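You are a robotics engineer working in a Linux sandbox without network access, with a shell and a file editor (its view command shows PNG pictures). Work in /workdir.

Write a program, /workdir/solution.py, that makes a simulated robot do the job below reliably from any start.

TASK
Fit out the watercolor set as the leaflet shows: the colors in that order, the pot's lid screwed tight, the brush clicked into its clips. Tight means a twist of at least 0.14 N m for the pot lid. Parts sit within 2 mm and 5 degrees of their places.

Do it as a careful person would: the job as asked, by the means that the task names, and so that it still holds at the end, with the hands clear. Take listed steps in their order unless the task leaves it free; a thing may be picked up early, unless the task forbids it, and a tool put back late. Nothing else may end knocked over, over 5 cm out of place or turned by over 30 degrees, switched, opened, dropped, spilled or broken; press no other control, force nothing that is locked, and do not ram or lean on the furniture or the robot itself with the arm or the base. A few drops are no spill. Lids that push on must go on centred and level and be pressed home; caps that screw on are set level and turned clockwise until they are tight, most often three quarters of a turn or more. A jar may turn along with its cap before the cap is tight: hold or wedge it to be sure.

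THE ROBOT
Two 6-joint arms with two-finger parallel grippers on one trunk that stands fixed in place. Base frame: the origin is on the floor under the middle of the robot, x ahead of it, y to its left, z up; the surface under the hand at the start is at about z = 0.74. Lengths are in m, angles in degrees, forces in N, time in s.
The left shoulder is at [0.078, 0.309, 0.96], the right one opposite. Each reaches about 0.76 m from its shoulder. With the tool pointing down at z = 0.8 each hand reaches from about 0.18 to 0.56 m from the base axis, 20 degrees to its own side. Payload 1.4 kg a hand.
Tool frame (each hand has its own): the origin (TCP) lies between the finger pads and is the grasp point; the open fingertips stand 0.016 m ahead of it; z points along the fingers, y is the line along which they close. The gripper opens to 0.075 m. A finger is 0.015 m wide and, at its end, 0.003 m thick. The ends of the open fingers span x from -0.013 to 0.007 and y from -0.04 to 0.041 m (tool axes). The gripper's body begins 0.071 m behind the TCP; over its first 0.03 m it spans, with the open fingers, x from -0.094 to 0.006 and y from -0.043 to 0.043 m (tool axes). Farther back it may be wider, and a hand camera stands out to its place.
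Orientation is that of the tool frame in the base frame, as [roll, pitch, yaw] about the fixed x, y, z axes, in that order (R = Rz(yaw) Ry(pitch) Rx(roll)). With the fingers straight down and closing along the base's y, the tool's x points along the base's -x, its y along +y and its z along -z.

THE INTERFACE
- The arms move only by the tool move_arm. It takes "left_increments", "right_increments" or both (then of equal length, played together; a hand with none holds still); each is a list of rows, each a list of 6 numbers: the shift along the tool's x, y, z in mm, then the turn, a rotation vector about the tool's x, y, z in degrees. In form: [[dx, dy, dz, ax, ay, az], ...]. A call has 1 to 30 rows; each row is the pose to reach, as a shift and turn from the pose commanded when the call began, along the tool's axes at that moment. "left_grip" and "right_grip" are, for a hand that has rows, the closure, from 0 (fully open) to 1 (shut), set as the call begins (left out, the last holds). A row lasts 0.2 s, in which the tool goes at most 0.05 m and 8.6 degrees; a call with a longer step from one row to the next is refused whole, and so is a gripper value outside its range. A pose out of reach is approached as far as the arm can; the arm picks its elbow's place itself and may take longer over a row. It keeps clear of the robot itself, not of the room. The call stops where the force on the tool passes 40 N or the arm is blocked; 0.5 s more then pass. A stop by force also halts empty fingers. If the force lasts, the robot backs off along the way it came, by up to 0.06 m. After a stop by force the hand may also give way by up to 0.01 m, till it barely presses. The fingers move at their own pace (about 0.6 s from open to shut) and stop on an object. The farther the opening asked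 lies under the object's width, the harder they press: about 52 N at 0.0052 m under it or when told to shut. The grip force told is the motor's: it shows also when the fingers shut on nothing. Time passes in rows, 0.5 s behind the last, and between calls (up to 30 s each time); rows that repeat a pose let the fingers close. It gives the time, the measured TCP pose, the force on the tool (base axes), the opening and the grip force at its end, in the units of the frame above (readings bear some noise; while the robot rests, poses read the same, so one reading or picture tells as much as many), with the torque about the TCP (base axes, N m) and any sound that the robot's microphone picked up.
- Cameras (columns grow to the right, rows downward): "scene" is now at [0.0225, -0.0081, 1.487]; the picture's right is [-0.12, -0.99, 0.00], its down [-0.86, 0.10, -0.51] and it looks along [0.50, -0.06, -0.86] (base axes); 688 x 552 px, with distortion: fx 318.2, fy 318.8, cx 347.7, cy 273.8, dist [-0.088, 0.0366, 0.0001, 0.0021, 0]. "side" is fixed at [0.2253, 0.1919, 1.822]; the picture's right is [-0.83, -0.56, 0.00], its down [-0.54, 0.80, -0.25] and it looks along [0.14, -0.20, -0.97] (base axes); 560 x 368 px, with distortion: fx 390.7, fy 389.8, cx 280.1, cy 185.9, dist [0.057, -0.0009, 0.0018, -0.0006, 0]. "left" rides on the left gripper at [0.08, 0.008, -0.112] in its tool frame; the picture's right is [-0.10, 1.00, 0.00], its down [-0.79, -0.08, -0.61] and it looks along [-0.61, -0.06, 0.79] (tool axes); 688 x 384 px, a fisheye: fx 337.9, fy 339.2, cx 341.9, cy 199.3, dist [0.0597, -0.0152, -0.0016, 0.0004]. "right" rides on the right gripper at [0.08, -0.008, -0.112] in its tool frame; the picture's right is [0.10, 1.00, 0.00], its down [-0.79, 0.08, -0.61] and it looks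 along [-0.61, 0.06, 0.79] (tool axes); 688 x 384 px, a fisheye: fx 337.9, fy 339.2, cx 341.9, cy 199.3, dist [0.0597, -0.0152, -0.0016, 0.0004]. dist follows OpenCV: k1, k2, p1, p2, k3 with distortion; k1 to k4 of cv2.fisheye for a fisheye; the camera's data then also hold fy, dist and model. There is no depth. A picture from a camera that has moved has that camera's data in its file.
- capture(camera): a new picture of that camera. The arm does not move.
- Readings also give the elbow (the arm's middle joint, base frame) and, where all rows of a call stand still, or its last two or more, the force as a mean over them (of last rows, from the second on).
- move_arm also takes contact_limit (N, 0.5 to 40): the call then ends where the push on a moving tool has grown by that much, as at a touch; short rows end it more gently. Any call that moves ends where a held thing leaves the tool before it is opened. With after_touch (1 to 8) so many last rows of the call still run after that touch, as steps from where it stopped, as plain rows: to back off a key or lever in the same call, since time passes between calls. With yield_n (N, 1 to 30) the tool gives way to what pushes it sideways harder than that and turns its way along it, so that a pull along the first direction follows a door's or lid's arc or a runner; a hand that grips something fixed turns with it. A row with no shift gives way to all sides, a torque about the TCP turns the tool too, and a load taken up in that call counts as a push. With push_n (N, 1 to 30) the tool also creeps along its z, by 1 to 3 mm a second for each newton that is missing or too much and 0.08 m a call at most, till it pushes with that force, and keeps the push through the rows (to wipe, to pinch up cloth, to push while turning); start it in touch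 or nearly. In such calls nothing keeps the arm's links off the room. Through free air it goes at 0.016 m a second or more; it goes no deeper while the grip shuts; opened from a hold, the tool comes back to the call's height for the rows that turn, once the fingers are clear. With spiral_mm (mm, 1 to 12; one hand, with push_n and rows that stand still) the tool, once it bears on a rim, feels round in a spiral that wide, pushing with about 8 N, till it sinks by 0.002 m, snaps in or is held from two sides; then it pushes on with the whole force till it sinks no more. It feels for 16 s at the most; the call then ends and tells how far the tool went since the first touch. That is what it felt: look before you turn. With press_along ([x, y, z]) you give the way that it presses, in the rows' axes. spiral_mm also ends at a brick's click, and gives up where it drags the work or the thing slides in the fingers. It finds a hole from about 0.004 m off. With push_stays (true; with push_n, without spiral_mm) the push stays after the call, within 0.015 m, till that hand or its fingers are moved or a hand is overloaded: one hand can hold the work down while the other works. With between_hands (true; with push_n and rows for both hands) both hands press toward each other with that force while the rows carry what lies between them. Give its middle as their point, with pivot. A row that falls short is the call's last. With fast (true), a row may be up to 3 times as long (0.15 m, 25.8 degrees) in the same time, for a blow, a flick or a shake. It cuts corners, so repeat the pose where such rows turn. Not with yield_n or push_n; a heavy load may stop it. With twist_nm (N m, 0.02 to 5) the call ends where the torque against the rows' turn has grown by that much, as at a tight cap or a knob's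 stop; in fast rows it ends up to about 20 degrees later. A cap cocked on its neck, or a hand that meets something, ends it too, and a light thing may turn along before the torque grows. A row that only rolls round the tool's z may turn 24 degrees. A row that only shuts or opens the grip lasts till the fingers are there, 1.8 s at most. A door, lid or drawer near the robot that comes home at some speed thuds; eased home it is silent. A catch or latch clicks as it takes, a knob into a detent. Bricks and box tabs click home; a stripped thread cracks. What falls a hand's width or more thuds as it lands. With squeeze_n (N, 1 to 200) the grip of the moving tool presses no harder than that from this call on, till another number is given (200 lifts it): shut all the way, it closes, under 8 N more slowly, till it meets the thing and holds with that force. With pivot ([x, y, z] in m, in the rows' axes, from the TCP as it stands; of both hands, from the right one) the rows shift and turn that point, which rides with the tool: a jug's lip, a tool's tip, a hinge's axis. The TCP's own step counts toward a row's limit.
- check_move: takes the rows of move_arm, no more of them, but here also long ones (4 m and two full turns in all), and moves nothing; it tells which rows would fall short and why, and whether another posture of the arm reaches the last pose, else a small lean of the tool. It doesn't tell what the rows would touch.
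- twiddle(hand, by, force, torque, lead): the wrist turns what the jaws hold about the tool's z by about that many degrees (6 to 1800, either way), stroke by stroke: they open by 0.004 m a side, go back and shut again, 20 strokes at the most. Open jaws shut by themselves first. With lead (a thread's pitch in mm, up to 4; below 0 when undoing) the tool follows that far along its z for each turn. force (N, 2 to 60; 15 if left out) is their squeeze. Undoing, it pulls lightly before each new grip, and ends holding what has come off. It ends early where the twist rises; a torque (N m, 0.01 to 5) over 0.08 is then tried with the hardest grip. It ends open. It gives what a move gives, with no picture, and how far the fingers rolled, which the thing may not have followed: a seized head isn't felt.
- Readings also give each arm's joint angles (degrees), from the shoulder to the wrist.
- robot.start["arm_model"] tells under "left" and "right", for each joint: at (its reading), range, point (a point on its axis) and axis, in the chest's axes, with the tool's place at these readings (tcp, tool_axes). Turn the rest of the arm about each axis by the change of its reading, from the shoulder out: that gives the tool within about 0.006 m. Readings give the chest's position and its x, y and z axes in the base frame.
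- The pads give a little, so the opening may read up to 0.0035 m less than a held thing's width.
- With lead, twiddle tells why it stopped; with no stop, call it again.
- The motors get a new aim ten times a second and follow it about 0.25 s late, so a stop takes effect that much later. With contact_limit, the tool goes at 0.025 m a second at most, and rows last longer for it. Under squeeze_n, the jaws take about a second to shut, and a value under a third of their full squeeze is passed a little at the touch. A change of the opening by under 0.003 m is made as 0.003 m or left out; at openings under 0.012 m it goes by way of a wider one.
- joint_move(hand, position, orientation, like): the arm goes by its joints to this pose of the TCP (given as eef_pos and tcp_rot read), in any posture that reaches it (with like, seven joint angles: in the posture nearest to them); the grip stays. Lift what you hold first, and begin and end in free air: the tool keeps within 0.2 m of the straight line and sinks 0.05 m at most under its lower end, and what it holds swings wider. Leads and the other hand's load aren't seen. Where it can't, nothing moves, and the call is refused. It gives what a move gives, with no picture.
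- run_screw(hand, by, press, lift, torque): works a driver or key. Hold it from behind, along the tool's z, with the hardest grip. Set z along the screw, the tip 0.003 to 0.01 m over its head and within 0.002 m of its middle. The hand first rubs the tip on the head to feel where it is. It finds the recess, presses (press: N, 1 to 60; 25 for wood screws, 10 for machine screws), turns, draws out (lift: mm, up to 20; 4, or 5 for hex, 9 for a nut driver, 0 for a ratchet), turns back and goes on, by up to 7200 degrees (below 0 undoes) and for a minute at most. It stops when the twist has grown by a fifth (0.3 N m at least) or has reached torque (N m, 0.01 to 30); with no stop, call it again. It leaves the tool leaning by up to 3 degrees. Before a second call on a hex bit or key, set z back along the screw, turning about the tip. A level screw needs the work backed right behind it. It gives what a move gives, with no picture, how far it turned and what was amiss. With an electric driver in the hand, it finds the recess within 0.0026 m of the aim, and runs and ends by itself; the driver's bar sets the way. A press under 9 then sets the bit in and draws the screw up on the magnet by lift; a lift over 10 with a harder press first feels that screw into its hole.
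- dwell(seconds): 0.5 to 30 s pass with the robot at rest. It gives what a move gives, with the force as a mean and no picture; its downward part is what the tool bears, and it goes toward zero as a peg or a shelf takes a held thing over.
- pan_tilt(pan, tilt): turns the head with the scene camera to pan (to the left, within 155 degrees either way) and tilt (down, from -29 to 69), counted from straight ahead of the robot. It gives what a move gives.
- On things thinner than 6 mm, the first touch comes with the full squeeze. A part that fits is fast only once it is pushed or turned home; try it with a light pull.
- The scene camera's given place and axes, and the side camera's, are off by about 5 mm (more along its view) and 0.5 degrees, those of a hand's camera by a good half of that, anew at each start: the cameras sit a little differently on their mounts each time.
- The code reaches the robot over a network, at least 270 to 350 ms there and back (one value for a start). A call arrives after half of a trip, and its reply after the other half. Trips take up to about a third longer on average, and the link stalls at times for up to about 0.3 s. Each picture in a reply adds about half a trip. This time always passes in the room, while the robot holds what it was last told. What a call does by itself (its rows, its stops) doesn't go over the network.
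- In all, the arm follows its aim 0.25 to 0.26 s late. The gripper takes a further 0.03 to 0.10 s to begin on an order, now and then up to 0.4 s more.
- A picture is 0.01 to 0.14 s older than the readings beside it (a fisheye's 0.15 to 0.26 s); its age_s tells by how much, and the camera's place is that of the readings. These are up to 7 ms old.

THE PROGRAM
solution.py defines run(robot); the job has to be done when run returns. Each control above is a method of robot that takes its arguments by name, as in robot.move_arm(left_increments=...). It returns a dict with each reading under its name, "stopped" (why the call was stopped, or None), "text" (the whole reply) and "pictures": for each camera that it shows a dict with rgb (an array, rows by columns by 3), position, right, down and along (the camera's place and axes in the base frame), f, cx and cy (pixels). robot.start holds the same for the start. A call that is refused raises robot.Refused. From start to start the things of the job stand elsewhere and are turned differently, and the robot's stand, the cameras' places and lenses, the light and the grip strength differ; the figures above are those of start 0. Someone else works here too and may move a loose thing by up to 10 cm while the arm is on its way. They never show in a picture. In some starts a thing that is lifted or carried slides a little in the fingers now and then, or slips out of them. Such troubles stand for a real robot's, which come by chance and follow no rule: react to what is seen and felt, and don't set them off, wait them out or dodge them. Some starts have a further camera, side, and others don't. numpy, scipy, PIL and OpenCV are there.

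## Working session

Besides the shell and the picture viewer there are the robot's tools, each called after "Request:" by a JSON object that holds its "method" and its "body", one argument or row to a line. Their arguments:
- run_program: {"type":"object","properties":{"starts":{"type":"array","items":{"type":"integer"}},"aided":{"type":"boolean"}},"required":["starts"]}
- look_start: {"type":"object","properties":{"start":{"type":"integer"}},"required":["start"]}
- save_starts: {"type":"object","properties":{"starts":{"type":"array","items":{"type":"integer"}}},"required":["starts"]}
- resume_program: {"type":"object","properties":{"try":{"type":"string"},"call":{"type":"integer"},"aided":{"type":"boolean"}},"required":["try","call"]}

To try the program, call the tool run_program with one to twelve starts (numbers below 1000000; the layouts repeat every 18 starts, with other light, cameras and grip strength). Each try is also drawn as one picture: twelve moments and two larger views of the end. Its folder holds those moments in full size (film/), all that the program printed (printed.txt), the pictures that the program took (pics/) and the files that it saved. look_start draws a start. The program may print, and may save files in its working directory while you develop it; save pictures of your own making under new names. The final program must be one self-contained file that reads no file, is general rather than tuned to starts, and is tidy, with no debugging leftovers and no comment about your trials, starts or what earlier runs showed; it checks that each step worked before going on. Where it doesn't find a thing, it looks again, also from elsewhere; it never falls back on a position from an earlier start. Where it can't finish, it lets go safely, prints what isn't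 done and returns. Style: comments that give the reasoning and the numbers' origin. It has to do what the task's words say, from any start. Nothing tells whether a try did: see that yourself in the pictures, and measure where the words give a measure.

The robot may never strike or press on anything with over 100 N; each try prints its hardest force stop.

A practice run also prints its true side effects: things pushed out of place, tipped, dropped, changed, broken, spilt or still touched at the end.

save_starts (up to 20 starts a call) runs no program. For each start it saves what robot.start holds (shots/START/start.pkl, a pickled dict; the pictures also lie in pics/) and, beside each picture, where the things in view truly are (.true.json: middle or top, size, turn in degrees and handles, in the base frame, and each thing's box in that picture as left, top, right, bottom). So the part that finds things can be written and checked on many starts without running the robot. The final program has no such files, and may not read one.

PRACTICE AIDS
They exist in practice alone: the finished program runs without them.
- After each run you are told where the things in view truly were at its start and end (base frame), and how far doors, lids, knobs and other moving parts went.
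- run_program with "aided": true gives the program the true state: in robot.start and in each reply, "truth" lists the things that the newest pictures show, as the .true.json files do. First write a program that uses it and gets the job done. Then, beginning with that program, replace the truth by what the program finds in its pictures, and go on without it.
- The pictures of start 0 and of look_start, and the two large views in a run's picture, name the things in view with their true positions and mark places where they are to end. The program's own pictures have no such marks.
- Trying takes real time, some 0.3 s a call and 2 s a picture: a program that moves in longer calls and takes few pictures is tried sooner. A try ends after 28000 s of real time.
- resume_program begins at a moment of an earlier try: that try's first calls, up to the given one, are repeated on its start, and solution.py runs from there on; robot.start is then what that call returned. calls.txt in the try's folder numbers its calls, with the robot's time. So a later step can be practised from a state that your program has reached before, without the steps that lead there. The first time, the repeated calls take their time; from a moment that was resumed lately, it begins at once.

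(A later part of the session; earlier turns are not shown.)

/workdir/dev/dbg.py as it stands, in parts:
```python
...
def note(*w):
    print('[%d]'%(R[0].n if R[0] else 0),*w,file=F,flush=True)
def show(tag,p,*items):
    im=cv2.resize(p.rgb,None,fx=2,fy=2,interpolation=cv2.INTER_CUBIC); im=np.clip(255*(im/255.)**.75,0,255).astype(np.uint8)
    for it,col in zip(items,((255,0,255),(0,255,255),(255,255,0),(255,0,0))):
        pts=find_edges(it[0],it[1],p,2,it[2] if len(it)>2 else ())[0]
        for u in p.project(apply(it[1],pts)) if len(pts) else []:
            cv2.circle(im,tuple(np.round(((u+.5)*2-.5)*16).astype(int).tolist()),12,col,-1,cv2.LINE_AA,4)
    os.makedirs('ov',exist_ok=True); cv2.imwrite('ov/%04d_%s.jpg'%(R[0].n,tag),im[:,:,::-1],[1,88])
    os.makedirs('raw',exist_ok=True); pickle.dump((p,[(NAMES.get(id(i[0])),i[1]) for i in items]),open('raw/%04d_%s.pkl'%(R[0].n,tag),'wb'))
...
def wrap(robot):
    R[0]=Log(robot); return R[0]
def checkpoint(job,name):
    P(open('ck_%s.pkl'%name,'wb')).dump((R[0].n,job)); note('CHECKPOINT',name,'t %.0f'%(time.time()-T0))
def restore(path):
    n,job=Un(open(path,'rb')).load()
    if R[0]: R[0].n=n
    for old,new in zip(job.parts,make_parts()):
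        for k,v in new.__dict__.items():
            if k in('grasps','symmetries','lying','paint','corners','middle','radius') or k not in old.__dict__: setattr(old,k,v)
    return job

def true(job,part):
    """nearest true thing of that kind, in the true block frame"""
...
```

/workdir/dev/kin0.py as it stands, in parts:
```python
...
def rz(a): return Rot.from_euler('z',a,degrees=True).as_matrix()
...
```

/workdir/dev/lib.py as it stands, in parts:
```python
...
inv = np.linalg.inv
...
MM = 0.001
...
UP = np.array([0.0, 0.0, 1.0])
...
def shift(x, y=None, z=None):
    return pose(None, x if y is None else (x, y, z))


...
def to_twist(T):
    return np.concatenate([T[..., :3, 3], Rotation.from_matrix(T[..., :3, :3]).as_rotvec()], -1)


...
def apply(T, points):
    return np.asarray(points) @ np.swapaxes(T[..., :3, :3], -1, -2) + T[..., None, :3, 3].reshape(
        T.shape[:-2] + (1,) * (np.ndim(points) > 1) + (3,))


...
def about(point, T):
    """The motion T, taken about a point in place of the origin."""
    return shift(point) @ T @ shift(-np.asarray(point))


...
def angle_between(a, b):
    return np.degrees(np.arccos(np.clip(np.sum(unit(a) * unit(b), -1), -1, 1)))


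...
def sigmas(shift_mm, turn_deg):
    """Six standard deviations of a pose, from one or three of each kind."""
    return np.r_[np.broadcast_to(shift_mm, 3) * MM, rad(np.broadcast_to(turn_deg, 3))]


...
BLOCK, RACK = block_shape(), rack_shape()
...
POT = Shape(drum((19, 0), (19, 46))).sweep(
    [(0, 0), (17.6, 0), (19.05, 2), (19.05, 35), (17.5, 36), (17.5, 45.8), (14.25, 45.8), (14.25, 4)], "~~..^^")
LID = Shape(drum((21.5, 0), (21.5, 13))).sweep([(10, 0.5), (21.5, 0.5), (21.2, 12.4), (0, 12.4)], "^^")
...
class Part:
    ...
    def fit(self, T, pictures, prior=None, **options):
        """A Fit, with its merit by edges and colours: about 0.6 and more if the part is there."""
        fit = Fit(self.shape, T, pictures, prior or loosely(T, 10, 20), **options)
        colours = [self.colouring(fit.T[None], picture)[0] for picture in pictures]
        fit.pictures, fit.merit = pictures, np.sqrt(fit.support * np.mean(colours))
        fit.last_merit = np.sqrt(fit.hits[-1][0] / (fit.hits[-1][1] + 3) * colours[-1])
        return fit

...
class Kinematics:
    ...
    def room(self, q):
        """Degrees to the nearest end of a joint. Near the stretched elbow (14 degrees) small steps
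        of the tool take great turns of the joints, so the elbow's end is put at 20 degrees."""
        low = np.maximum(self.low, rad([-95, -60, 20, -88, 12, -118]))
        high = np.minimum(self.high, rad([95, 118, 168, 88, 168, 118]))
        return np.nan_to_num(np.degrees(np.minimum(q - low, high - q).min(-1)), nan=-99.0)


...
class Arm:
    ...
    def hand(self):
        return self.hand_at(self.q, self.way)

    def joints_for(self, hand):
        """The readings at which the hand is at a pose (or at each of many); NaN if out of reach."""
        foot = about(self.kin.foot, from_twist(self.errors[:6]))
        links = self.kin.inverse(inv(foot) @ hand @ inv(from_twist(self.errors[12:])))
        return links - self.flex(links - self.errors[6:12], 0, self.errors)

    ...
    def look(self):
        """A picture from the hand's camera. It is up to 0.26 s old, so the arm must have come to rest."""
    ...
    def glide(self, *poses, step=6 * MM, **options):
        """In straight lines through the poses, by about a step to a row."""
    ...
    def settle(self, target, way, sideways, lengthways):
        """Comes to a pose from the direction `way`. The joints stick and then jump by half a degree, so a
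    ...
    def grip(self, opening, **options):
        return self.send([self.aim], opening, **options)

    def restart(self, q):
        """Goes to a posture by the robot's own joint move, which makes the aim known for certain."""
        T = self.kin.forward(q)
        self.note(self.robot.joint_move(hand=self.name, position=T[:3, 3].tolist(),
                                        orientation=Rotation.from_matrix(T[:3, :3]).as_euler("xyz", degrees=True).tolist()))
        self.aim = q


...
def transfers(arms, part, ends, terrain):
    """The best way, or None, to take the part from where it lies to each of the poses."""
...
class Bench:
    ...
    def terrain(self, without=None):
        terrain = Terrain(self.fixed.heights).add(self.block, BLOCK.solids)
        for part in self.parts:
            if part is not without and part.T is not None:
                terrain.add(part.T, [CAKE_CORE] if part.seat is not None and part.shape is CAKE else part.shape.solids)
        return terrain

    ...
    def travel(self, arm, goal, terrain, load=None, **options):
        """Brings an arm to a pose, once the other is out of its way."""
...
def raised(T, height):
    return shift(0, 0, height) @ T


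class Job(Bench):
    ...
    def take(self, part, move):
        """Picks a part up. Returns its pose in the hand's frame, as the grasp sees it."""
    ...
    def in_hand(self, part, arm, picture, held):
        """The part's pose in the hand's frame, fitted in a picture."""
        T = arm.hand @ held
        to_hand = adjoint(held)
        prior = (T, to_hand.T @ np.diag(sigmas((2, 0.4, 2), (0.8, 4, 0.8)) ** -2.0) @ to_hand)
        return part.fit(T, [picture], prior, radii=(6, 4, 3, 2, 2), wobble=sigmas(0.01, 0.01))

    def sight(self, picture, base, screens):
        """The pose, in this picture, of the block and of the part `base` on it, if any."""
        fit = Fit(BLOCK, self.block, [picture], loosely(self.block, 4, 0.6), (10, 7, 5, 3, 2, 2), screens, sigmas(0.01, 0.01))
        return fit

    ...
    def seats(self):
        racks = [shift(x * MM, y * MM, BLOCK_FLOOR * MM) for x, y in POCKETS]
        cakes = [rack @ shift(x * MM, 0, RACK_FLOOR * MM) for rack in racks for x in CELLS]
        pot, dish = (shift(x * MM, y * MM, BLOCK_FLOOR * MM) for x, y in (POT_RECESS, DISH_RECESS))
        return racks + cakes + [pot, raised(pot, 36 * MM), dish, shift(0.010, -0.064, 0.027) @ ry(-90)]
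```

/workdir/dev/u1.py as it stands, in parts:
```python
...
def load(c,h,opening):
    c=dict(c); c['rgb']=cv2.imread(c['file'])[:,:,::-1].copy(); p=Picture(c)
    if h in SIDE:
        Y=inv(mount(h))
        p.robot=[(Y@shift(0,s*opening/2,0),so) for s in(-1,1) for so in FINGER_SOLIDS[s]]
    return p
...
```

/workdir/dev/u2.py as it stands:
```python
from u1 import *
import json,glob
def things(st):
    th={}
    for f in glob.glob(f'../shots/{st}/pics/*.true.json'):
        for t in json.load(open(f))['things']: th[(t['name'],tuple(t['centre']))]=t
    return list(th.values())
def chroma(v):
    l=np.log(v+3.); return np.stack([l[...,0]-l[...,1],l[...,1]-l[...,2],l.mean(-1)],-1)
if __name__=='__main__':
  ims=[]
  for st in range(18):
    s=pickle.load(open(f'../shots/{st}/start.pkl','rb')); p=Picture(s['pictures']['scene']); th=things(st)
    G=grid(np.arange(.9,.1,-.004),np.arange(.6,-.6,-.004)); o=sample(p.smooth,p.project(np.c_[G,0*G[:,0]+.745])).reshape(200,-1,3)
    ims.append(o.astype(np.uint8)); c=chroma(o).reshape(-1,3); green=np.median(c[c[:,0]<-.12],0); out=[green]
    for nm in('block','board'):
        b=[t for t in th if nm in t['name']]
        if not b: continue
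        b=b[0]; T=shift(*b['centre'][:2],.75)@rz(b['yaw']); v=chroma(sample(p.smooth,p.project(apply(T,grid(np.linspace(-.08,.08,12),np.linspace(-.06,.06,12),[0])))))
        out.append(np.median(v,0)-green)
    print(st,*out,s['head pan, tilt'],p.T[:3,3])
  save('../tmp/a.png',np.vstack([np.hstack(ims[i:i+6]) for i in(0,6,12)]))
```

```bash
cd /workdir && ls runs | tail -20; for s in 3 4 8 17; do echo == $s; cut -c1-190 runs/011_start$s/notes.txt | grep -v settle | grep -v CHECKP | head -70; done
```

```text
005_start8
006_start5
007_start4
007_start8
008_start1
008_start12
008_start13
008_start16
008_start18
008_start20
008_start25
008_start33
008_start6
008_start9
009_start11
010_start11
011_start17
011_start3
011_start4
011_start8
== 3
[66] [('rac', array([480., 213., 749.])), ('rac', array([595., 288., 750.])), ('yel', array([418., 183., 754.])), ('ora', array([656., 108., 745.])), ('red', array([419., 265., 752.])), ('pi
[71] take rack left w 53 merit 0.60 0.74 [ 0.2  3.4  2.4  1.2 -1.7  0.4] foot 743.9
[75] at grasp [ 0.4 -0.5 -1.6  0.3  0.   0.1]
[76] closed 54.3 25.6 [ 0.4 -1.  -1.6  0.4  0.   0. ]
[76] put (1, 1) [0.9 inf 1.7 inf]
[78] hover merit 0.64 0.76 block 0.73/359 held [-0.5 -0.1  0.6 -0.3  1.7 -0.1] block [-0.1 -0.8  0.9 -0.2  0.1  0.3]
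[80] down [-0.3 -1.9  0.3  0.1 -0.1  0.1] [-5.2, 4.6, 0.9]
[81] seen [-0.  -1.5  1.5 -0.2  0.3  0.6]
[84] after merit 0.68 [-0.   0.4  0.2 -1.5  0.  -0.3]
[84] TRUE rack [0.3 0.9 0.2] tilt 0 yaw 0.0 [0.753, 0.766] block [0.461, -0.051, 0.755] 102.0
[86] take rack left w 38 merit 0.65 0.64 [-3.2  0.6 -2.8 -2.2  0.5 -0. ] foot 731.9
[87] at grasp [-0.5  0.5  0.  -0.4 -0.4  0.1]
[88] closed 39.1 28.4 [ 0.7  0.7  1.6 -0.3 -0.  -0.1]
[88] put (-1, 1) [1.4 2.8 1.  inf]
[90] hover merit 0.37 0.48 block 0.83/123 held [-0.7 -0.5  0.4  0.5  0.3  0.5] block [-0.4 -0.8  0.8  0.7  0.1 -0.1]
[92] down [ 1.7 -1.6  3.9  0.1 -0.2 -0.3] [-2.1, 1.2, -1.6]
[93] seen [ 0.5 -1.8  4.3  0.   0.4 -0.7]
[96] after merit 0.70 [ 1.5  0.2  0.3 -0.2 -0.   0.2]
[96] TRUE rack [0.7 0.5 0.2] tilt 0 yaw 0.0 [0.753, 0.766] block [0.461, -0.051, 0.755] 102.0
[98] take yellow cake left w 30 merit 0.67 0.74 [-0.3 -1.1  1.5 -0.1  0.5 -0.3] foot 748.0
[99] at grasp [ 0.5  0.7 -0.5  0.1 -0.1 -0.3]
[100] closed 28.9 28.4 [-0.   1.7  0.  -0.  -0.3  0. ]
[100] put (1, 1) [2.2 2.3]
[102] hover merit 0.69 0.30 block 0.81/75 held [ 0.4  0.1 -0.  -0.1  0.7 -0.1] block [-0.4  0.8 -0.  -0.5  0.2  0.1]
[104] down [-1.2  0.7  2.  -0.1  0.2  0.1] [-4.9, 6.0, 1.4]
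[105] seen [-0.9 -0.3  1.4  0.4 -0.7  0.4]
[108] after merit 0.73 [ 2.3  0.3  2.3 -0.2  1.6  0.7]
[108] TRUE yellow cake [-0.2  0.7  0.4] tilt 0 yaw 0.0 [0.761, 0.775] block [0.461, -0.051, 0.755] 102.0
[110] take orange cake left w 30 merit 0.69 0.42 [ 0.7 -0.1  0.6  0.6 -0.   0.1] foot 738.5
[111] at grasp [ 0.7 -1.6  0.   0.3  0.1  0.1]
[112] closed 28.9 27.3 [ 1.3 -1.3  1.1  0.1 -0.1  0.2]
[112] put (1, 1) [4.6 4.7]
[114] hover merit 0.65 0.20 block 0.82/106 held [ 1.5  0.2 -2.6  0.2  1.1 -0.4] block [-1.7  0.9  0.3 -0.  -0.  -0.1]
[116] down [-3.7  0.7  2.4 -0.4  0.2  0.2] [-6.7, 7.5, 3.9]
[117] seen [-2.1 -0.3  3.  -0.2  0.   0.2]
[120] after merit 0.55 [ 4.   0.2  1.8  2.4 -0.8 -4.6]
[120] TRUE orange cake [-0.5  0.6  0.4] tilt 0 yaw 0.0 [0.761, 0.775] block [0.461, -0.051, 0.755] 102.0
[122] take red cake left w 30 merit 0.63 0.80 [ 0.1 -0.4  2.1 -0.1  2.1 -0.4] foot 747.0
[124] at grasp [ 0.8  0.8 -0.4 -0.  -0.2  0. ]
[125] closed 28.9 27.6 [ 0.8  0.7 -0.5 -0.  -0.2  0. ]
[125] put (1, 1) [1.4 1.5]
[127] hover merit 0.70 0.29 block 0.92/92 held [ 0.1 -0.1  0.8  0.   3.  -0. ] block [-0.4  0.1  0.5  0.4  0.1 -0. ]
[129] down [-0.2 -0.6 -0.1  0.1 -0.  -0.1] [-4.4, 4.9, 1.4]
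[130] seen [-4.2 -0.4  3.2 -0.1  1.5 -0.4]
[133] after merit 0.75 [-4.8  0.5 -2.5 -1.2  8.9  1.3]
[133] TRUE red cake [-0.1  0.3  0.4] tilt 0 yaw 0.0 [0.761, 0.775] block [0.461, -0.051, 0.755] 102.0
[136] take pink cake left w 30 merit 0.70 0.73 [-1.8  0.4  1.  -0.1 -1.1  0. ] foot 739.8
[137] at grasp [ 1.2  0.1  0.6 -0.1  0.3 -0. ]
[138] closed 29.3 25.0 [ 0.8  0.9  1.3 -0.3  0.   0.1]
[138] put (1, 1) [0.8 0.8]
[141] hover merit 0.78 0.25 block 0.87/126 held [ 0.2  0.1 -0.2  0.4  1.9 -0.5] block [ 0.2  0.   0.8  0.4  0.2 -0.1]
[143] down [-0.1  0.1  1.4 -0.1 -0.3 -0.2] [-4.6, 4.3, 1.0]
[144] seen [ 1.1 -0.2  1.1 -0.1 -0.9 -0.3]
[147] after merit 0.67 [-6.3  1.6 -5.6  1.   8.2 -0.7]
[147] TRUE pink cake [0.5 0.  0.4] tilt 0 yaw -1.0 [0.761, 0.775] block [0.461, -0.051, 0.755] 102.0
[153] take purple cake right w 30 merit 0.74 0.77 [-0.6 -0.6  2.  -0.4  0.4  0.4] foot 740.2
[154] at grasp [ 0.6 -0.2 -0.8  0.1 -0.1 -0.3]
[155] closed 29.3 26.3 [ 2.  -1.   4.2  0.4  0.2 -0.3]
[155] put (1, 1) [0.2 inf]
[158] hover merit 0.80 0.65 block 0.82/144 held [-0.1  0.1 -0.2  0.   4.7 -0.1] block [ 1.  -0.6 -0.2  0.8  0.1  0.2]
[160] down [-0.2 -0.8  5.6 -0.5  0.7 -0.2] [-4.1, -0.7, 3.9]
[161] seen [ 0.5 -1.7  4.7  0.5 -1.1  0.2]
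[164] after merit 0.58 [ 2.1  0.7 -2.   4.  -6.   1.9]
[164] TRUE purple cake [0.3 0.3 0.4] tilt 0 yaw 0.0 [0.761, 0.775] block [0.461, -0.051, 0.755] 102.0
[166] take blue cake right w 30 merit 0.68 0.67 [-0.1 -0.5  1.6  0.1 -0.3  0. ] foot 741.4
[167] at grasp [ 0.5  0.6 -1.2 -0.   0.2 -0.2]
[168] closed 28.9 26.9 [ 0.8 -0.   1.   0.1  0.4 -0.1]
[168] put (1, 1) [0.2 inf]
[170] hover merit 0.74 0.70 block 0.86/109 held [-0.7  0.1  1.2 -0.  -0.6  0. ] block [ 1.7 -0.9 -0.1  0.9 -0.3  0. ]
[172] down [-0.3  0.6  1.5 -0.4  0.9  0.1] [-4.8, -2.9, 2.9]
== 4
[65] [('rac', array([492., 285., 747.])), ('rac', array([447., 160., 750.])), ('yel', array([371., 133., 754.])), ('ora', array([389.,  76., 755.])), ('red', array([371., 184., 754.])), ('pi
[70] take rack left w 38 merit 0.64 0.63 [ 3.1 -0.8  4.9 -0.7 -0.1  0.2] foot 739.9
[71] at grasp [-0.9  0.4 -0.9  0.3 -0.2  0.1]
[72] closed 37.6 26.4 [-0.6  0.1 -0.  -0.3 -0.1  0.1]
[72] put (-1, 1) [0.8 1.6 0.5 inf]
[74] hover merit 0.47 0.49 block 0.72/161 held [ 0.7  0.5 -1.4  0.9 -0.2 -0.4] block [-0.5 -0.2 -0.2 -0.9  0.1  0.2]
[76] down [-3.3  3.   8.9  0.4  0.6  0.6] [-1.9, 1.9, 1.3]
[77] seen [-2.6  3.2  7.5  1.2  0.5  0.8]
[80] after merit 0.58 [-2.1  0.2 -2.  -2.2  1.5  0. ]
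[80] TRUE rack [ 0.3 -1.2  3.2] tilt 8 yaw 0.0 [0.753, 0.771] block [0.405, -0.085, 0.755] 83.0
[82] take rack left w 53 merit 0.63 0.59 [-0.1 -2.7 -0.9  0.8 -0.7  0.6] foot 740.4
[86] at grasp [-4.8 -1.4 -3.   0.4 -0.7  0.2]
[87] closed 54.5 26.2 [-6.2 -2.6 -2.5  0.7 -1.1  0.1]
[87] put (-1, 1) [1.7 3.1 1.7 inf]
[89] hover merit 0.26 0.34 block 0.69/188 held [ 1.8  0.1 -1.2  0.3 -4.3 -0.2] block [ 0.7  0.6  0.5 -0.2 -0.1  0.3]
[91] down [-0.4  0.9  2.   0.4  0.1  0.4] [-3.7, 3.5, -0.6]
[92] seen [-0.5  2.2  2.4  7.2  0.7  0.5]
[93] TROUBLE out of reach
[99] take yellow cake right w 30 merit 0.46 0.26 [-0.8  0.1  2.   0.  -0.7 -0.1] foot 748.3
[99] TROUBLE the yellow cake isn't where it was
[101] take orange cake right w 30 merit 0.57 0.52 [-0.7  0.4  1.6 -0.2 -0.7  0.1] foot 749.6
[105] at grasp [-1.3  0.  -2.9  0.1 -0.  -0.4]
[106] closed 29.0 26.3 [-0.  -0.4  0.   0.2  0.1 -0.4]
[106] put (1, 1) [0.2 0.2]
[108] hover merit 0.78 0.44 block 0.63/257 held [-0.4  0.  -0.  -0.1  4.7  0.4] block [ 1.1 -0.3  0.1 -0.7 -0.2  0.2]
[110] down [-1.1 -0.3  2.9 -0.6  0.5 -0.2] [-3.3, -0.9, 0.3]
[111] seen [ 1.9 -0.6  0.1 -0.9 -2.9  0. ]
[114] after merit 0.26 [-4.3 -0.7  5.4  2.4  0.1  1.3]
[114] TRUE orange cake [-0.3 -0.7  0.4] tilt 0 yaw 1.0 [0.761, 0.775] block [0.405, -0.084, 0.755] 83.0
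[120] take red cake left w 30 merit 0.66 0.52 [-1.   0.2  0.9 -0.1  2.3 -0.4] foot 747.5
[122] at grasp [ 0.8 -1.2  0.3  0.3 -0.1 -0.1]
[123] closed 29.2 25.7 [ 0.8 -1.6  1.1  0.5 -0.1 -0. ]
[123] put (1, 1) [0.8 0.9]
[125] hover merit 0.74 0.20 block 0.61/195 held [ 0.6 -0.1 -0.3 -0.3  1.7  0.5] block [ 0.5  0.3  0.1 -0.4  0.2  0.1]
[127] down [-1.5  0.3  2.3  0.4  0.4 -0.1] [-3.0, 5.7, 1.8]
[128] seen [ 2.1 -0.6 -0.2  0.7 -3.1 -0.4]
[131] after merit 0.50 [ 0.5  0.3  0.8 -0.2  1.1 -0.2]
[131] TRUE red cake [-0.3  0.3  0.4] tilt 0 yaw 0.0 [0.761, 0.775] block [0.405, -0.084, 0.755] 83.0
[137] take pink cake right w 30 merit 0.63 0.65 [ 1.3 -0.7  2.3  0.2  0.6  0.2] foot 750.2
[141] at grasp [-0.7 -1.8  1.6  0.8 -0.2 -0. ]
[142] closed 29.2 26.1 [-1.  -0.8  1.7  0.6 -0.3 -0. ]
[142] put (1, -1) [0.2 0.2]
[144] hover merit 0.77 0.40 block 0.69/159 held [-1.4 -0.1  1.9  0.   6.8  0.2] block [ 0.   0.9  0.1 -0.7  0.   0.1]
[146] down [ 0.5 -1.7  1.8 -0.7  0.2  0.2] [1.7, 3.0, 2.1]
[147] seen [  4.7  -1.4  -1.1  -0.7 -12.1   0.4]
[150] after merit 0.63 [ 2.9 -0.2 -1.7 -4.9 -5.1 -2.2]
[150] TRUE pink cake [0.  0.4 0.4] tilt 0 yaw 0.0 [0.761, 0.775] block [0.405, -0.084, 0.755] 83.0
[150] no direct pot
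[152] take dish right w 48 merit 0.47 0.47 [-0.1  1.7 -1.8 -2.1  0.5 -2.9] foot 743.0
[154] at grasp [-0.3 -0.9 -0.6 -0.1  0.  -0.1]
[155] closed 46.6 27.8 [-0.3 -0.9 -0.6 -0.1  0.   0. ]
[155] put (1, 1) [0.  0.1 0.1 0.1]
[157] hover merit 0.50 0.51 block 0.67/271 held [ 1.3 -0.6 -0.5 -1.7 -1.8  0. ] block [ 1.7 -0.3 -0.3  0.3  0.1  0.4]
[159] down [ 1.5  0.1 -0.3 -0.   0.4  0.4] [2.4, 3.8, 0.8]
[160] seen [0.9 0.1 0.4 0.6 0.8 0.5]
[163] after merit 0.68 [-0.1 -0.4  0.9  0.  -0.2  0.6]
[163] TRUE dish [-0.1 -0.1  0.2] tilt 0 yaw 80.0 [0.753, 0.772] block [0.405, -0.084, 0.755] 83.0
== 8
[65] [('rac', array([ 575., -170.,  744.])), ('rac', array([453., 250., 753.])), ('yel', array([404., 225., 755.])), ('ora', array([635., 163., 746.])), ('red', array([378., 278., 755.])), (
[67] take rack right w 38 merit 0.75 0.65 [ 1.5  1.2 -1.2  0.4  0.2 -0.2] foot 735.3
[69] at grasp [-1.2 -0.3 -0.   0.  -0.5  0.1]
[70] closed 37.8 28.6 [-1.2 -0.3  0.   0.  -0.5  0.1]
[70] put (-1, -1) [0.8 0.8 inf 0.5]
[72] hover merit 0.58 0.57 block 0.83/171 held [ 0.9 -0.2 -2.7 -1.1  1.   0.2] block [-0.1  0.6 -0.1 -1.2  0.2 -0. ]
[74] down [ 0.9 -2.   5.2 -0.9  0.2 -0.2] [-4.4, -1.5, 3.8]
[75] seen [-0.2 -1.7  7.2 -0.8  0.8 -0.5]
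[78] after merit 0.57 [-1.1 -0.2 -0.8 -2.5 -0.2  0. ]
[78] TRUE rack [-1.   1.7  3.2] tilt 8 yaw 0.0 [0.753, 0.771] block [0.432, -0.013, 0.755] -97.0
[84] take rack left w 38 merit 0.76 0.71 [ 0.5  0.1  1.   0.6 -0.1 -0.4] foot 747.0
[85] at grasp [-0.2  0.  -1.  -0.2  0.   0.2]
[86] closed 37.8 30.6 [-0.2  0.1 -0.1 -0.2  0.   0.2]
[86] put (1, -1) [1.3 0.1 0.4 0.1]
[88] hover merit 0.60 0.61 block 0.82/126 held [ 0.4  0.2 -0.1  0.3  0.1 -0.2] block [ 0.3 -0.1  0.2  0.7 -0.3  0.1]
[89] down [-0.5 -0.4  1.6  0.4  0.6 -0. ] [-5.2, 2.4, 2.3]
[90] seen [-0.6  0.4  2.1  0.3 -0.2 -0. ]
[93] after merit 0.68 [-0.7  0.3  1.1 -1.4  0.4 -0.1]
[93] TRUE rack [-0.4 -0.7  0.2] tilt 0 yaw 0.0 [0.753, 0.766] block [0.432, -0.013, 0.755] -97.0
[95] take yellow cake left w 30 merit 0.62 0.73 [-0.5  0.1  0.2  0.1 -0.4 -0.3] foot 747.6
[96] at grasp [ 1.7  1.5  0.5 -0.2  0.4 -0.3]
[97] closed 29.1 28.9 [ 1.8  1.5  0.6 -0.2  0.4 -0.3]
[97] put (1, -1) [2.8 0.3]
[99] hover merit 0.79 0.35 block 0.90/88 held [ 0.8  0.1  0.4 -0.4 -2.3  0.4] block [-1.3 -0.4  0.1  0.4  0.1 -0.1]
[101] down [-4.  -2.8  8.9 -0.5  1.1 -0.2] [-6.1, 1.2, 3.7]
[102] seen [-3.8 -2.7  9.6 -0.8 -0.1  0.2]
[105] after merit 0.55 [ 3.2  1.3  8.7  6.1 -2.  -0.1]
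[105] TRUE yellow cake [ 1.4 -0.6  5.4] tilt 20 yaw -2.0 [0.761, 0.784] block [0.432, -0.013, 0.755] -97.0
[108] take orange cake left w 30 merit 0.75 0.63 [-0.3 -0.9 -0.1  1.3  0.6  1.1] foot 738.8
[108] TROUBLE out of reach
[111] take red cake left w 30 merit 0.71 0.77 [ 1.4  0.  -3.5  0.4 -2.4  0.9] foot 743.9
[112] at grasp [-0.1 -0.9  1.  -0.3 -0.1 -0.2]
[113] closed 29.1 29.1 [-0.  -0.9  1.  -0.3 -0.1 -0.2]
[113] put (1, -1) [1.2 0.6]
[115] hover merit 0.59 0.50 block 0.90/92 held [-0.5 -0.   0.7  0.3 -1.  -0.3] block [-1.  -0.6  0.3  0.2  0.1 -0.2]
[117] down [-6.7  3.3  3.8  0.2  1.3 -0.7] [-6.0, 0.3, 1.6]
[118] seen [-9.6  5.1  8.5 -0.8  6.1 -0.7]
[121] after merit 0.22 [  0.4  -2.6   8.6 -10.6  10.4   3.9]
[121] TRUE red cake [ 8.4 -4.7  7.4] tilt 8 yaw 1.0 [0.765, 0.784] block [0.432, -0.013, 0.755] -97.0
[123] take pink cake left w 30 merit 0.74 0.76 [-0.8  0.8  1.5 -1.2  0.1 -0.2] foot 740.8
[124] at grasp [ 0.5  0.5  1.  -0.2 -0.   0.1]
[125] closed 29.1 27.1 [ 0.4  0.9  1.1 -0.3  0.1  0.1]
[125] put (1, -1) [inf 1.2]
[127] hover merit 0.63 0.58 block 0.85/107 held [-0.3 -0.   0.7  0.  -0.9 -0. ] block [-1.4 -0.3  0.5  0.6 -0.1 -0. ]
[129] down [-14.9   0.8   8.7  -1.    2.8  -1.3] [-6.4, -0.3, 2.7]
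[130] seen [-14.6   1.4   8.8  -2.   -4.1  -1. ]
[133] after merit 0.13 [ 1.1 -0.4 -0.3  3.8 -9.6 -1.6]
[133] TRUE pink cake [-1.5 -3.8  7.4] tilt 90 yaw -90.0 [0.765, 0.786] block [0.432, -0.013, 0.755] -97.0
[135] take purple cake left w 30 merit 0.72 0.66 [-0.5  1.5  0.2  0.3 -0.2  0.2] foot 739.5
[136] at grasp [ 0.1 -0.8 -0.9  0.3 -0.   0.2]
[137] closed 29.1 26.8 [-0.4  0.5  1.4 -0.1 -0.1  0.1]
[137] put (1, -1) [inf 0.4]
[140] hover merit 0.74 0.46 block 0.79/166 held [-0.3 -0.  -0.6 -0.   1.3  0. ] block [ 0.  -0.9 -0.2  0.2 -0.5  0. ]
[142] down [-0.4 -0.2  2.6  0.3  0.8 -0.2] [-4.6, 2.8, 3.9]
[143] seen [ 0.1  0.5  2.1 -0.   0.2  0.2]
[146] after merit 0.42 [ 0.7  0.6 -0.   2.9 -4.3  0.9]
[146] TRUE purple cake [-0.3 -1.2  0.4] tilt 0 yaw 0.0 [0.761, 0.775] block [0.432, -0.013, 0.755] -97.0
[148] take blue cake left w 30 merit 0.56 0.00 [ 1.1  0.2  0.3 -0.  -0.2 -0.5] foot 741.5
[148] TROUBLE the blue cake isn't where it was
[154] take pot right w 38 merit 0.69 0.56 [ 1.3 -0.4  1.7 -0.   0.1 -0.9] foot 740.2
[158] at grasp [ 1.   2.1  2.4 -0.4 -0.   0.1]
[159] closed 35.6 26.2 [ 1.3  2.2  2.8 -0.5  0.1 -0.1]
[159] put (1, 1) [0.  0.1 0.1 0.1]
[162] hover merit 0.66 0.44 block 0.72/119 held [ 0.4  0.3  0.8  0.7  0.1 -0. ] block [-0.5  1.1 -0.2 -0.1 -0.5  0.1]
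[163] down [ 0.7 -0.  -0.1 -0.1  0.4 -0.2] [2.6, -0.4, 0.9]
[164] seen [-0.5  0.2  0.4 -0.1  1.3 -0.2]
[167] after merit 0.44 [-0.6  0.1 -0.6 -0.3  2.  -0.2]
[167] TRUE pot [-0.9  0.4  0.7] tilt 0 yaw 9.0 [0.753, 0.799] block [0.432, -0.013, 0.755] -97.0
[169] take dish right w 48 merit 0.52 0.52 [ 0.8 -0.8 -1.6  1.3 -0.2 -4.2] foot 746.7
[170] at grasp [ 0.1 -0.1  0.8 -0.1  0.3  0.1]
== 17
[66] [('rac', array([443., 164., 754.])), ('rac', array([560., 175., 751.])), ('yel', array([368., 135., 754.])), ('ora', array([532., 264., 757.])), ('red', array([369., 189., 753.])), ('pi
[72] take rack left w 38 merit 0.56 0.09 [ 0.3 -0.9  0.7 -4.9 -0.4  0.2] foot 745.9
[72] TROUBLE the rack isn't where it was
[74] take rack left w 38 merit 0.72 0.77 [-1.4  1.5  1.  -0.   0.5  0.1] foot 740.3
[75] at grasp [ 0.3  0.7 -0.5 -0.2  0.1 -0.3]
[76] closed 37.8 27.1 [ 3.5  1.4  4.2 -0.4  0.6 -0.4]
[76] put (1, 1) [0.5 inf 0.8 inf]
[78] hover merit 0.66 0.73 block 0.71/291 held [-0.6  0.   0.6 -0.2 -0.6  0.4] block [ 1.  -0.2  1.   0.4 -0.   0.2]
[80] down [-1.9 -1.4  5.1 -0.4  0.8 -0. ] [-2.7, 4.8, 3.5]
[81] seen [-1.2 -1.8  6.7 -0.6 -0.3 -0. ]
[84] after merit 0.69 [ 3.4 -1.8 -3.6 -8.7 -1.9 -0.2]
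[84] TRUE rack [-0.1 -1.7  3.2] tilt 8 yaw 0.0 [0.753, 0.771] block [0.409, -0.101, 0.755] 15.0
[86] take yellow cake left w 30 merit 0.62 0.66 [2.  0.  2.4 1.3 2.9 0.1] foot 749.1
[88] at grasp [ 0.5 -0.4 -0.5  0.3 -0.2 -0.6]
[89] closed 29.1 25.7 [ 0.3 -0.2 -0.   0.2 -0.3 -0.6]
[89] put (1, 1) [0.6 0.8]
[91] hover merit 0.68 0.24 block 0.85/79 held [-0.8 -0.1  1.4 -0.3  4.2  0.5] block [-1.1 -1.   0.3 -0.1  0.2 -0.1]
[93] down [ 0.5 -0.1 -3.8 -0.1  0.   0.2] [-2.3, 3.2, 0.8]
[94] seen [ 1.1  1.7 -2.9 -0.9 -0.1  0.4]
[97] after merit 0.25 [-5.4  1.5 -6.   6.4  5.6 -2.6]
[97] TRUE yellow cake [-1.9  0.6 -7.6] tilt 0 yaw 1.0 [0.753, 0.767] block [0.409, -0.101, 0.755] 15.0
[100] take orange cake left w 30 merit 0.69 0.67 [-1.7  1.   2.  -0.8  2.8 -0.8] foot 749.5
[103] at grasp [ 1.7  1.2  1.  -0.3  0.7 -0.3]
[104] closed 29.1 31.0 [ 1.3  1.1  2.3 -0.3  0.7 -0.3]
[104] put (1, 1) [0.2 0.2]
[107] hover merit 0.73 0.23 block 0.85/103 held [-2.1 -0.   1.8 -0.4 11.5  0.4] block [-0.1 -0.9  0.4  0.1  0.3 -0.1]
[109] down [ 0.3 -0.6 -4.  -0.1  0.1 -0.3] [-1.4, 3.0, 0.6]
[110] seen [-0.  -0.2 -3.7 -0.  -0.2 -0.4]
[113] after merit 0.38 [-3.4  0.1 -4.8  2.1  6.  -2.1]
[113] TRUE orange cake [-1.1 -0.1 -7.6] tilt 0 yaw -2.0 [0.753, 0.767] block [0.409, -0.101, 0.755] 15.0
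[115] take red cake left w 30 merit 0.68 0.60 [ 0.6  0.1  2.3  0.1  0.  -0.3] foot 747.8
[116] at grasp [-0.4 -0.2  0.6 -0.1 -0.2 -0.5]
[117] closed 29.1 31.5 [-0.4 -0.9  1.7  0.  -0.3 -0.5]
[117] put (1, 1) [0.2 inf]
[119] hover merit 0.85 0.82 block 0.72/176 held [-0.7  0.1  0.2 -0.4  5.6  0.3] block [-0.7  0.5 -0.3 -0.9 -0.3  0.2]
[121] down [ 0.9  0.9 -5.2  0.1  0.   0.1] [-2.7, 4.2, 0.1]
[122] seen [ 0.   0.7 -4.4 -0.2  1.6 -0. ]
[125] after merit 0.62 [ 3.8  1.  -5.5  2.2 -0.2  1. ]
[125] TRUE red cake [ 1.1  0.9 -7.6] tilt 0 yaw 0.0 [0.753, 0.767] block [0.409, -0.1, 0.755] 15.0
[127] take pink cake left w 30 merit 0.62 0.01 [ 1.6  0.9 -0.3  0.3 -1.1  0.2] foot 745.9
[127] TROUBLE the pink cake isn't where it was
[132] take purple cake right w 30 merit 0.66 0.49 [-0.4  0.2  1.4 -0.4  0.   0.2] foot 741.1
[133] at grasp [ 0.2 -0.2 -0.6  0.1 -0.2 -0.1]
[134] closed 28.8 31.3 [ 0.8 -0.4  0.   0.3 -0.2 -0. ]
[134] put (1, -1) [0.3 0.3]
[136] hover merit 0.73 0.61 block 0.70/106 held [-0.6 -0.2  1.  -0.1  3.7  0.5] block [-1.1 -0.3 -0.1  0.1 -0.2 -0. ]
[138] down [-2.   2.   9.9  0.8  0.8 -0.5] [2.9, 1.6, 6.7]
[139] seen [-4.   1.3 10.2  0.7  0.6 -0.2]
[142] after merit 0.67 [-2.  -0.5  9.1 -5.  -4.3 -0.3]
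[142] TRUE purple cake [-0.8 -0.8  5.4] tilt 18 yaw -4.0 [0.761, 0.784] block [0.409, -0.1, 0.755] 15.0
[144] take blue cake right w 30 merit 0.56 0.72 [-1.   1.2 -0.9  0.1  3.3  0.5] foot 737.5
[145] at grasp [ 0.5  0.2 -0.6  0.2 -0.  -0.1]
[146] closed 29.1 30.6 [ 1.   0.2  1.4  0.2 -0.1  0.1]
[146] put (1, -1) [0.6 0.3]
[148] hover merit 0.82 0.69 block 0.78/134 held [-0.7 -0.  -2.3 -0.1  5.7  0.1] block [-0.3  0.3 -0.9  0.5 -0.1 -0.1]
[150] down [ 1.1  1.1  7.1  0.6 -0.1 -0.2] [2.9, 0.2, 5.7]
[151] seen [-0.3  0.9  8.   0.6 -4.3 -0.6]
[154] after merit 0.62 [-0.3 -2.5  3.5 -7.5 -6.3  0.1]
[154] TRUE blue cake [-1.2 -2.2  5.4] tilt 2 yaw -2.0 [0.765, 0.78] block [0.409, -0.1, 0.755] 15.0
[156] take pot right w 38 merit 0.67 0.57 [  3.    0.5   0.9   0.1  -0.4 -16.3] foot 739.6
[156] TROUBLE out of reach
[159] take dish right w 48 merit 0.59 0.62 [-0.8  0.5 -1.8 -1.3  0.7  2.1] foot 746.5
[161] at grasp [-0.5 -0.9 -0.8 -0.  -0.1 -0.4]
[162] closed 46.2 30.7 [-0.6 -0.8  0.1 -0.  -0.3 -0.5]
[162] put (-1, 1) [0.1 0.1 0.  0.1]
[165] hover merit 0.71 0.56 block 0.65/143 held [ 1.1  0.  -1.6 -0.1  0.3 -0. ] block [ 0.9  0.8 -0.2 -0.   0.2 -0. ]
[167] down [-0.9 -0.1  1.7 -0.4  0.7  0.1] [-3.6, -1.7, 3.3]
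[168] seen [ 0.1 -0.4  1.7 -0.4 -0.3  0.2]
[171] after merit 0.59 [-0.   1.  -0.4  0.8  0.1 -6.6]
[171] TRUE dish [0.1 0.2 0.2] tilt 0 yaw 75.0 [0.753, 0.772] block [0.409, -0.1, 0.755] 15.0
```

```bash
cd /workdir && grep CHECK runs/011_start8/notes.txt | tail -3; grep CHECK runs/011_start3/notes.txt | tail -2; tail -3 runs/011_start8/calls.txt | cut -c1-200; cat dev/kin0.py | head -60; cat dev/ov.py; cat dev/v6.py; ls shots | tr '\n' ' '; python - <<'E'
import json
for t in json.load(open('/workdir/shots/8/pics/000_scene.true.json')) if __import__('os').path.exists('/workdir/shots/8/pics/000_scene.true.json') else []: print(t)
E
```

```text
[148] CHECKPOINT p7 t 528
[167] CHECKPOINT p10 t 600
[179] CHECKPOINT p12 t 651
[179] CHECKPOINT p10 t 616
[192] CHECKPOINT p12 t 668
180 386.3 s move_arm
181 390.1 s move_arm
182 391.0 s joint_move
import numpy as np, pickle, time, os
from scipy.spatial.transform import Rotation as Rot
def rz(a): return Rot.from_euler('z',a,degrees=True).as_matrix()
def ry(a): return Rot.from_euler('y',a,degrees=True).as_matrix()
def rx(a): return Rot.from_euler('x',a,degrees=True).as_matrix()
def pose(R,p):
    T=np.eye(4); T[:3,:3]=R; T[:3,3]=p; return T
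DOWN=np.diag([-1.,1,-1])
class Kin:
    def __init__(s,m,chest):
        k=[0,1,3,4,5,6]
        s.at=np.radians(np.array(m['at'])[k]); s.rng=np.radians(np.array(m['range'])[k])
        s.pt=np.array(m['point'])[k]+chest; s.ax=np.array(m['axis'])[k]; s.ax/=np.linalg.norm(s.ax,axis=1)[:,None]
        u,_,v=np.linalg.svd(np.array(m['tool_axes']).T)
        s.T0=pose(u@v,np.array(m['tcp'])+chest)
    def fk(s,q,jac=False):
        T=np.eye(4); A=[];P=[]
        for i in range(6):
            A.append(T[:3,:3]@s.ax[i]); P.append(T[:3,:3]@s.pt[i]+T[:3,3])
            R=Rot.from_rotvec(s.ax[i]*(q[i]-s.at[i])).as_matrix()
            T=T@pose(R,s.pt[i]-R@s.pt[i])
        T=T@s.T0
        if not jac: return T
        A=np.array(A);P=np.array(P)
        return T,np.vstack([np.cross(A,T[:3,3]-P).T,A.T]),A,P
    def ik(s,Tg,q0):
        q=q0.copy()
        for it in range(60):
            T,J,_,_=s.fk(q,True)
            e=np.r_[Tg[:3,3]-T[:3,3],Rot.from_matrix(Tg[:3,:3]@T[:3,:3].T).as_rotvec()]
            if np.abs(e).max()<1e-6: break
            d=np.linalg.solve(J.T@J+1e-6*np.eye(6),J.T@e)
            d*=min(1,0.4/np.abs(d).max())
            q=np.clip(q+d,s.rng[:,0]+0.02,s.rng[:,1]-0.02)
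        return q,np.abs(e).max()<1e-4
def rpy(R): return Rot.from_matrix(R).as_euler('xyz',degrees=True).tolist()
def Tread(r,h): return pose(Rot.from_euler('xyz',r[h+'_tcp_rot'],degrees=True).as_matrix(),r[h+'_eef_pos'])
def qread(r,h): return np.radians(np.array(r[h+'_joint angles'])[[0,1,3,4,5,6]])
class Log:
    def __init__(s,robot):
        s.r=robot; s.start=robot.start; s.Refused=robot.Refused; s.f=open('log.pkl','wb'); s.n=0
        pickle.dump(('start',{},robot.start),s.f); s.f.flush()
    def __getattr__(s,name):
        def f(**kw):
            s.n+=1
            r=getattr(s.r,name)(**kw)
            s.last=r; rr=dict(r); rr['pictures']={k:{a:b for a,b in v.items() if a!='rgb'} for k,v in r['pictures'].items()}; rr['n']=s.n
            pickle.dump((name,kw,rr),s.f); s.f.flush()
            return r
        return f
def readlog(d):
    out=[]
    with open(d+'/log.pkl','rb') as f:
        while True:
            try: out.append(pickle.load(f))
            except EOFError: return out
def shots(d):
    """list of (call number, camera name, cam dict with file, last reading)"""
    import glob
    fs=sorted([f for f in glob.glob(d+'/pics/*.png') if not os.path.basename(f).startswith('000_')],key=lambda f:int(os.path.basename(f).split('_')[0]))
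import sys,cv2,glob,numpy as np
# ov.py run cols scale [crop x0,y0,x1,y1] n...
d='/workdir/runs/'+sys.argv[1]; d=glob.glob(d+'*')[0]; cols=int(sys.argv[2]); sc=float(sys.argv[3]); a=sys.argv[4:]; crop=None; ims=[]
for n in a:
    if ',' in n: crop=list(map(int,n.split(','))); continue
    for f in sorted(glob.glob(d+'/ov/%04d_*'%int(n))):
        im=cv2.imread(f)
        if crop: im=im[crop[1]:crop[3],crop[0]:crop[2]]
        im=cv2.resize(im,None,fx=sc,fy=sc,interpolation=cv2.INTER_CUBIC if sc>1 else cv2.INTER_AREA); cv2.putText(im,f.split('/')[-1][:-4],(4,18),0,.6,(0,0,255),2); ims.append(im)
H=max(i.shape[0] for i in ims);W=max(i.shape[1] for i in ims)
ims=[cv2.copyMakeBorder(i,0,H-i.shape[0],0,W-i.shape[1],0) for i in ims]
while len(ims)%cols: ims.append(ims[0]*0)
cv2.imwrite('/workdir/tmp/a.png',np.vstack([np.hstack(ims[i:i+cols]) for i in range(0,len(ims),cols)]))
from u2 import *
import sys
class FakeRobot:
    def __init__(s,start): s.start=start
def goals(block):
    g={}
    for k,(c,names) in enumerate(zip(POCKETS,(WARM,COOL))):
        g['rack%d'%k]=block@shift(c[0]*MM,c[1]*MM,BLOCK_FLOOR*MM)
        for x,n in zip(CELLS,names): g[n+' cake']=g['rack%d'%k]@shift(x*MM,0,7.3*MM)
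    g['pot']=block@shift(np.r_[POT_RECESS,BLOCK_FLOOR]*MM); g['lid']=g['pot']@shift(0,0,.036); g['dish']=block@shift(np.r_[DISH_RECESS,BLOCK_FLOOR]*MM)
    g['brush']=block@shift(.010,-.064,.027)@ry(-90)
    return g
if __name__=='__main__':
  for st in range(18):
    s=pickle.load(open(f'../shots/{st}/start.pkl','rb')); th=things(st); arms=[Arm(FakeRobot(s),n) for n in SIDE]
    b=[t for t in th if 'block' in t['name']][0]; B=shift(*b['centre'][:2],.74)@rz(b['yaw']); G=goals(B); ter=Terrain().add(B,BLOCK.solids); out=[]; t0=time.time()
    for i,p in enumerate(make_parts()):
        g=G[p.name if i>1 else 'rack%d'%i]; gr=[x for x in p.grasps if x.cost<4]
        c=np.array([efforts(a,p,gr,g[None],ter,True)[0][:,0]+[x.cost for x in gr] for a in arms]); a,k=np.unravel_index(c.argmin(),c.shape)
        out.append('%s %s%.0f/%d'%(p.name[:3],'LR'[a],gr[k].width*1e3,angle_between(gr[k].hand[:3,2],-UP) if p.name!='brush' else 0)+('' if c.min()<4 else '(%.0f)'%c.min()))
        if p.name!='pot': ter.add(g,p.shape.solids)
    print(st,' '.join(out),'%.0fs'%(time.time()-t0))
0 1 10 11 12 13 14 15 16 17 2 3 4 5 6 7 8 9 time_s
things
```

```bash
cd /workdir && python - <<'E'
import json
for t in json.load(open('/workdir/shots/8/pics/000_scene.true.json'))['things']: print({k:v for k,v in t.items() if k!='box'})
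E
cat > solution.py <<'E'
import sys; sys.path.insert(0,'/workdir/dev')
from dbg import *
def tr(job,*names):
    for t in R[0].last.get('truth') or []:
        if any(n in t['name'] for n in names): note('   T',t['name'],t['centre'],'yaw',t['yaw'],'tilt',t['tilt'],t['foot_top_z'],{k:v for k,v in t.items() if k not in('name','centre','yaw','tilt','foot_top_z','box','size')})
def run(robot):
    r=wrap(robot); job=restore('/workdir/runs/011_start8/ck_p12.pkl'); r.n=182
    for a in job.arms: a.note(robot.start); a.restart(a.q)
    job.busy=None
    pot,part=job.parts[10],job.parts[11]; seat=job.seats()[11]
    move=transfers(job.arms,part,(job.block@raised(seat,.008))[None],job.terrain(part))[0]
    note(move.arm.name,move.cost,angle_between(move.grasp.hand[:3,2],-UP))
    held=job.take(part,move); arm=move.arm
    spin=inv(job.block@raised(seat,.008))@move.end
    job.travel(arm,job.block@raised(seat,.03)@spin@inv(held),job.terrain(),apply(held,part.corners))
    pic=arm.look(); fit=job.in_hand(part,arm,pic,held); now=inv(arm.hand)@fit.T
    screens=job.screens()+[(fit.T,s) for s in part.shape.solids]
    block=job.sight(pic,None,screens); pf=pot.fit(block.T@job.seats()[10],[pic],radii=(4,3,2,2),screens=job.screens(pot)+screens[-1:],wobble=sigmas(.01,.01))
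    note('hover',fit.merit,to_twist(now@inv(held))/sigmas(1,1),block.support,pf.merit,to_twist(inv(block.T@job.seats()[10])@pf.T)/sigmas(1,1)); tr(job,'pot','lid')
    show('hover',pic,(LID,fit.T),(BLOCK,block.T,screens),(POT,pf.T,screens[-1:]))
    S=block.T@seat
    arm.settle(S@shift(0,0,.013)@spin@inv(now),UP,1*MM,2*MM)
    checkpoint(job,'a')
    arm.glide(S@shift(0,0,-.002)@spin@inv(now),step=2*MM)
    def st(tag): note(tag,to_twist(inv(S@spin)@arm.hand@now)/sigmas(1,1),arm.reply[arm.name+'_force'],arm.reply[arm.name+'_ft_torque'],arm.opening,[l for l in arm.reply['text'].split('\n') if 'sound' in l or 'hear' in l])
    st('down'); pic=arm.look(); show('down',pic,(LID,arm.hand@now)); tr(job,'pot','lid')
    note(arm.reply['text'])
    H=S@shift(0,0,-.002)@spin@inv(now)
    a=np.arange(-170,171,5); ok=arm.kin.room(arm.joints_for(about(S[:3,3],rz(a))@H))>5; note('range',a[ok])
    lo=max(a[ok].min(),-45); hi=min(a[ok].max(),45); ang=0
    for k in range(9):
        arm.glide(*[about(S[:3,3],rz(x))@H for x in np.arange(ang,lo-1,-5)],step=4*MM)
        st('turned'); pic=arm.look(); tr(job,'pot','lid'); show('turn',pic)
        arm.grip(.055)
        arm.glide(*[about(S[:3,3],rz(x))@raised(H,.004) for x in np.arange(lo,hi+1,5)],step=6*MM); ang=hi
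        arm.grip(0,squeeze_n=30); st('closed')
    checkpoint(job,'b')
    arm.grip(.06); arm.glide(raised(arm.hand,.04)); pic=arm.look(); tr(job,'pot','lid'); show('end',pic)
E
```

```text
{'name': 'paint set block', 'centre': [0.432, -0.013, 0.755], 'size': [0.21, 0.16, 0.03], 'yaw': -97.0, 'tilt': 0, 'foot_top_z': [0.74, 0.769]}
{'name': 'pan rack', 'centre': [0.44, 0.253, 0.754], 'size': [0.106, 0.038, 0.013], 'yaw': -90.0, 'tilt': 0, 'foot_top_z': [0.748, 0.761]}
{'name': 'pan rack', 'centre': [0.566, -0.163, 0.746], 'size': [0.106, 0.038, 0.013], 'yaw': -1.0, 'tilt': 0, 'foot_top_z': [0.74, 0.753]}
{'name': 'watercolor cake', 'centre': [0.392, 0.227, 0.755], 'size': [0.019, 0.03, 0.014], 'yaw': -175.0, 'tilt': 0, 'foot_top_z': [0.748, 0.762]}
{'name': 'watercolor cake', 'centre': [0.623, 0.168, 0.747], 'size': [0.019, 0.03, 0.014], 'yaw': 50.0, 'tilt': 0, 'foot_top_z': [0.74, 0.754]}
{'name': 'watercolor cake', 'centre': [0.366, 0.279, 0.755], 'size': [0.019, 0.03, 0.014], 'yaw': -87.0, 'tilt': 0, 'foot_top_z': [0.748, 0.762]}
{'name': 'watercolor cake', 'centre': [0.229, 0.232, 0.747], 'size': [0.019, 0.03, 0.014], 'yaw': 68.0, 'tilt': 0, 'foot_top_z': [0.74, 0.754]}
{'name': 'watercolor cake', 'centre': [0.235, -0.108, 0.747], 'size': [0.019, 0.03, 0.014], 'yaw': -132.0, 'tilt': 0, 'foot_top_z': [0.74, 0.754]}
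{'name': 'watercolor cake', 'centre': [0.292, -0.014, 0.747], 'size': [0.019, 0.03, 0.014], 'yaw': -108.0, 'tilt': 0, 'foot_top_z': [0.74, 0.754]}
{'name': 'watercolor cake', 'centre': [0.393, 0.359, 0.755], 'size': [0.019, 0.03, 0.014], 'yaw': 6.0, 'tilt': 0, 'foot_top_z': [0.748, 0.762]}
{'name': 'watercolor cake', 'centre': [0.307, 0.237, 0.755], 'size': [0.019, 0.03, 0.014], 'yaw': -176.0, 'tilt': 0, 'foot_top_z': [0.748, 0.762]}
{'name': 'water pot', 'centre': [0.579, -0.265, 0.763], 'size': [0.038, 0.038, 0.046], 'yaw': -91.0, 'tilt': 0, 'foot_top_z': [0.74, 0.786]}
{'name': 'mixing dish', 'centre': [0.351, -0.242, 0.757], 'size': [0.048, 0.048, 0.019], 'yaw': -143.0, 'tilt': 0, 'foot_top_z': [0.748, 0.767]}
{'name': 'pot lid', 'centre': [0.532, -0.393, 0.746], 'size': [0.043, 0.043, 0.013], 'yaw': -3.0, 'tilt': 0, 'foot_top_z': [0.74, 0.753]}
{'name': 'travel brush', 'centre': [0.3, -0.273, 0.761], 'size': [0.14, 0.01, 0.01], 'yaw': -87.0, 'tilt': 7, 'foot_top_z': [0.755, 0.766]}
{'name': 'pan board', 'centre': [0.4, 0.253, 0.744], 'size': [0.22, 0.27, 0.008], 'yaw': -90.0, 'tilt': 0, 'foot_top_z': [0.74, 0.748]}
```

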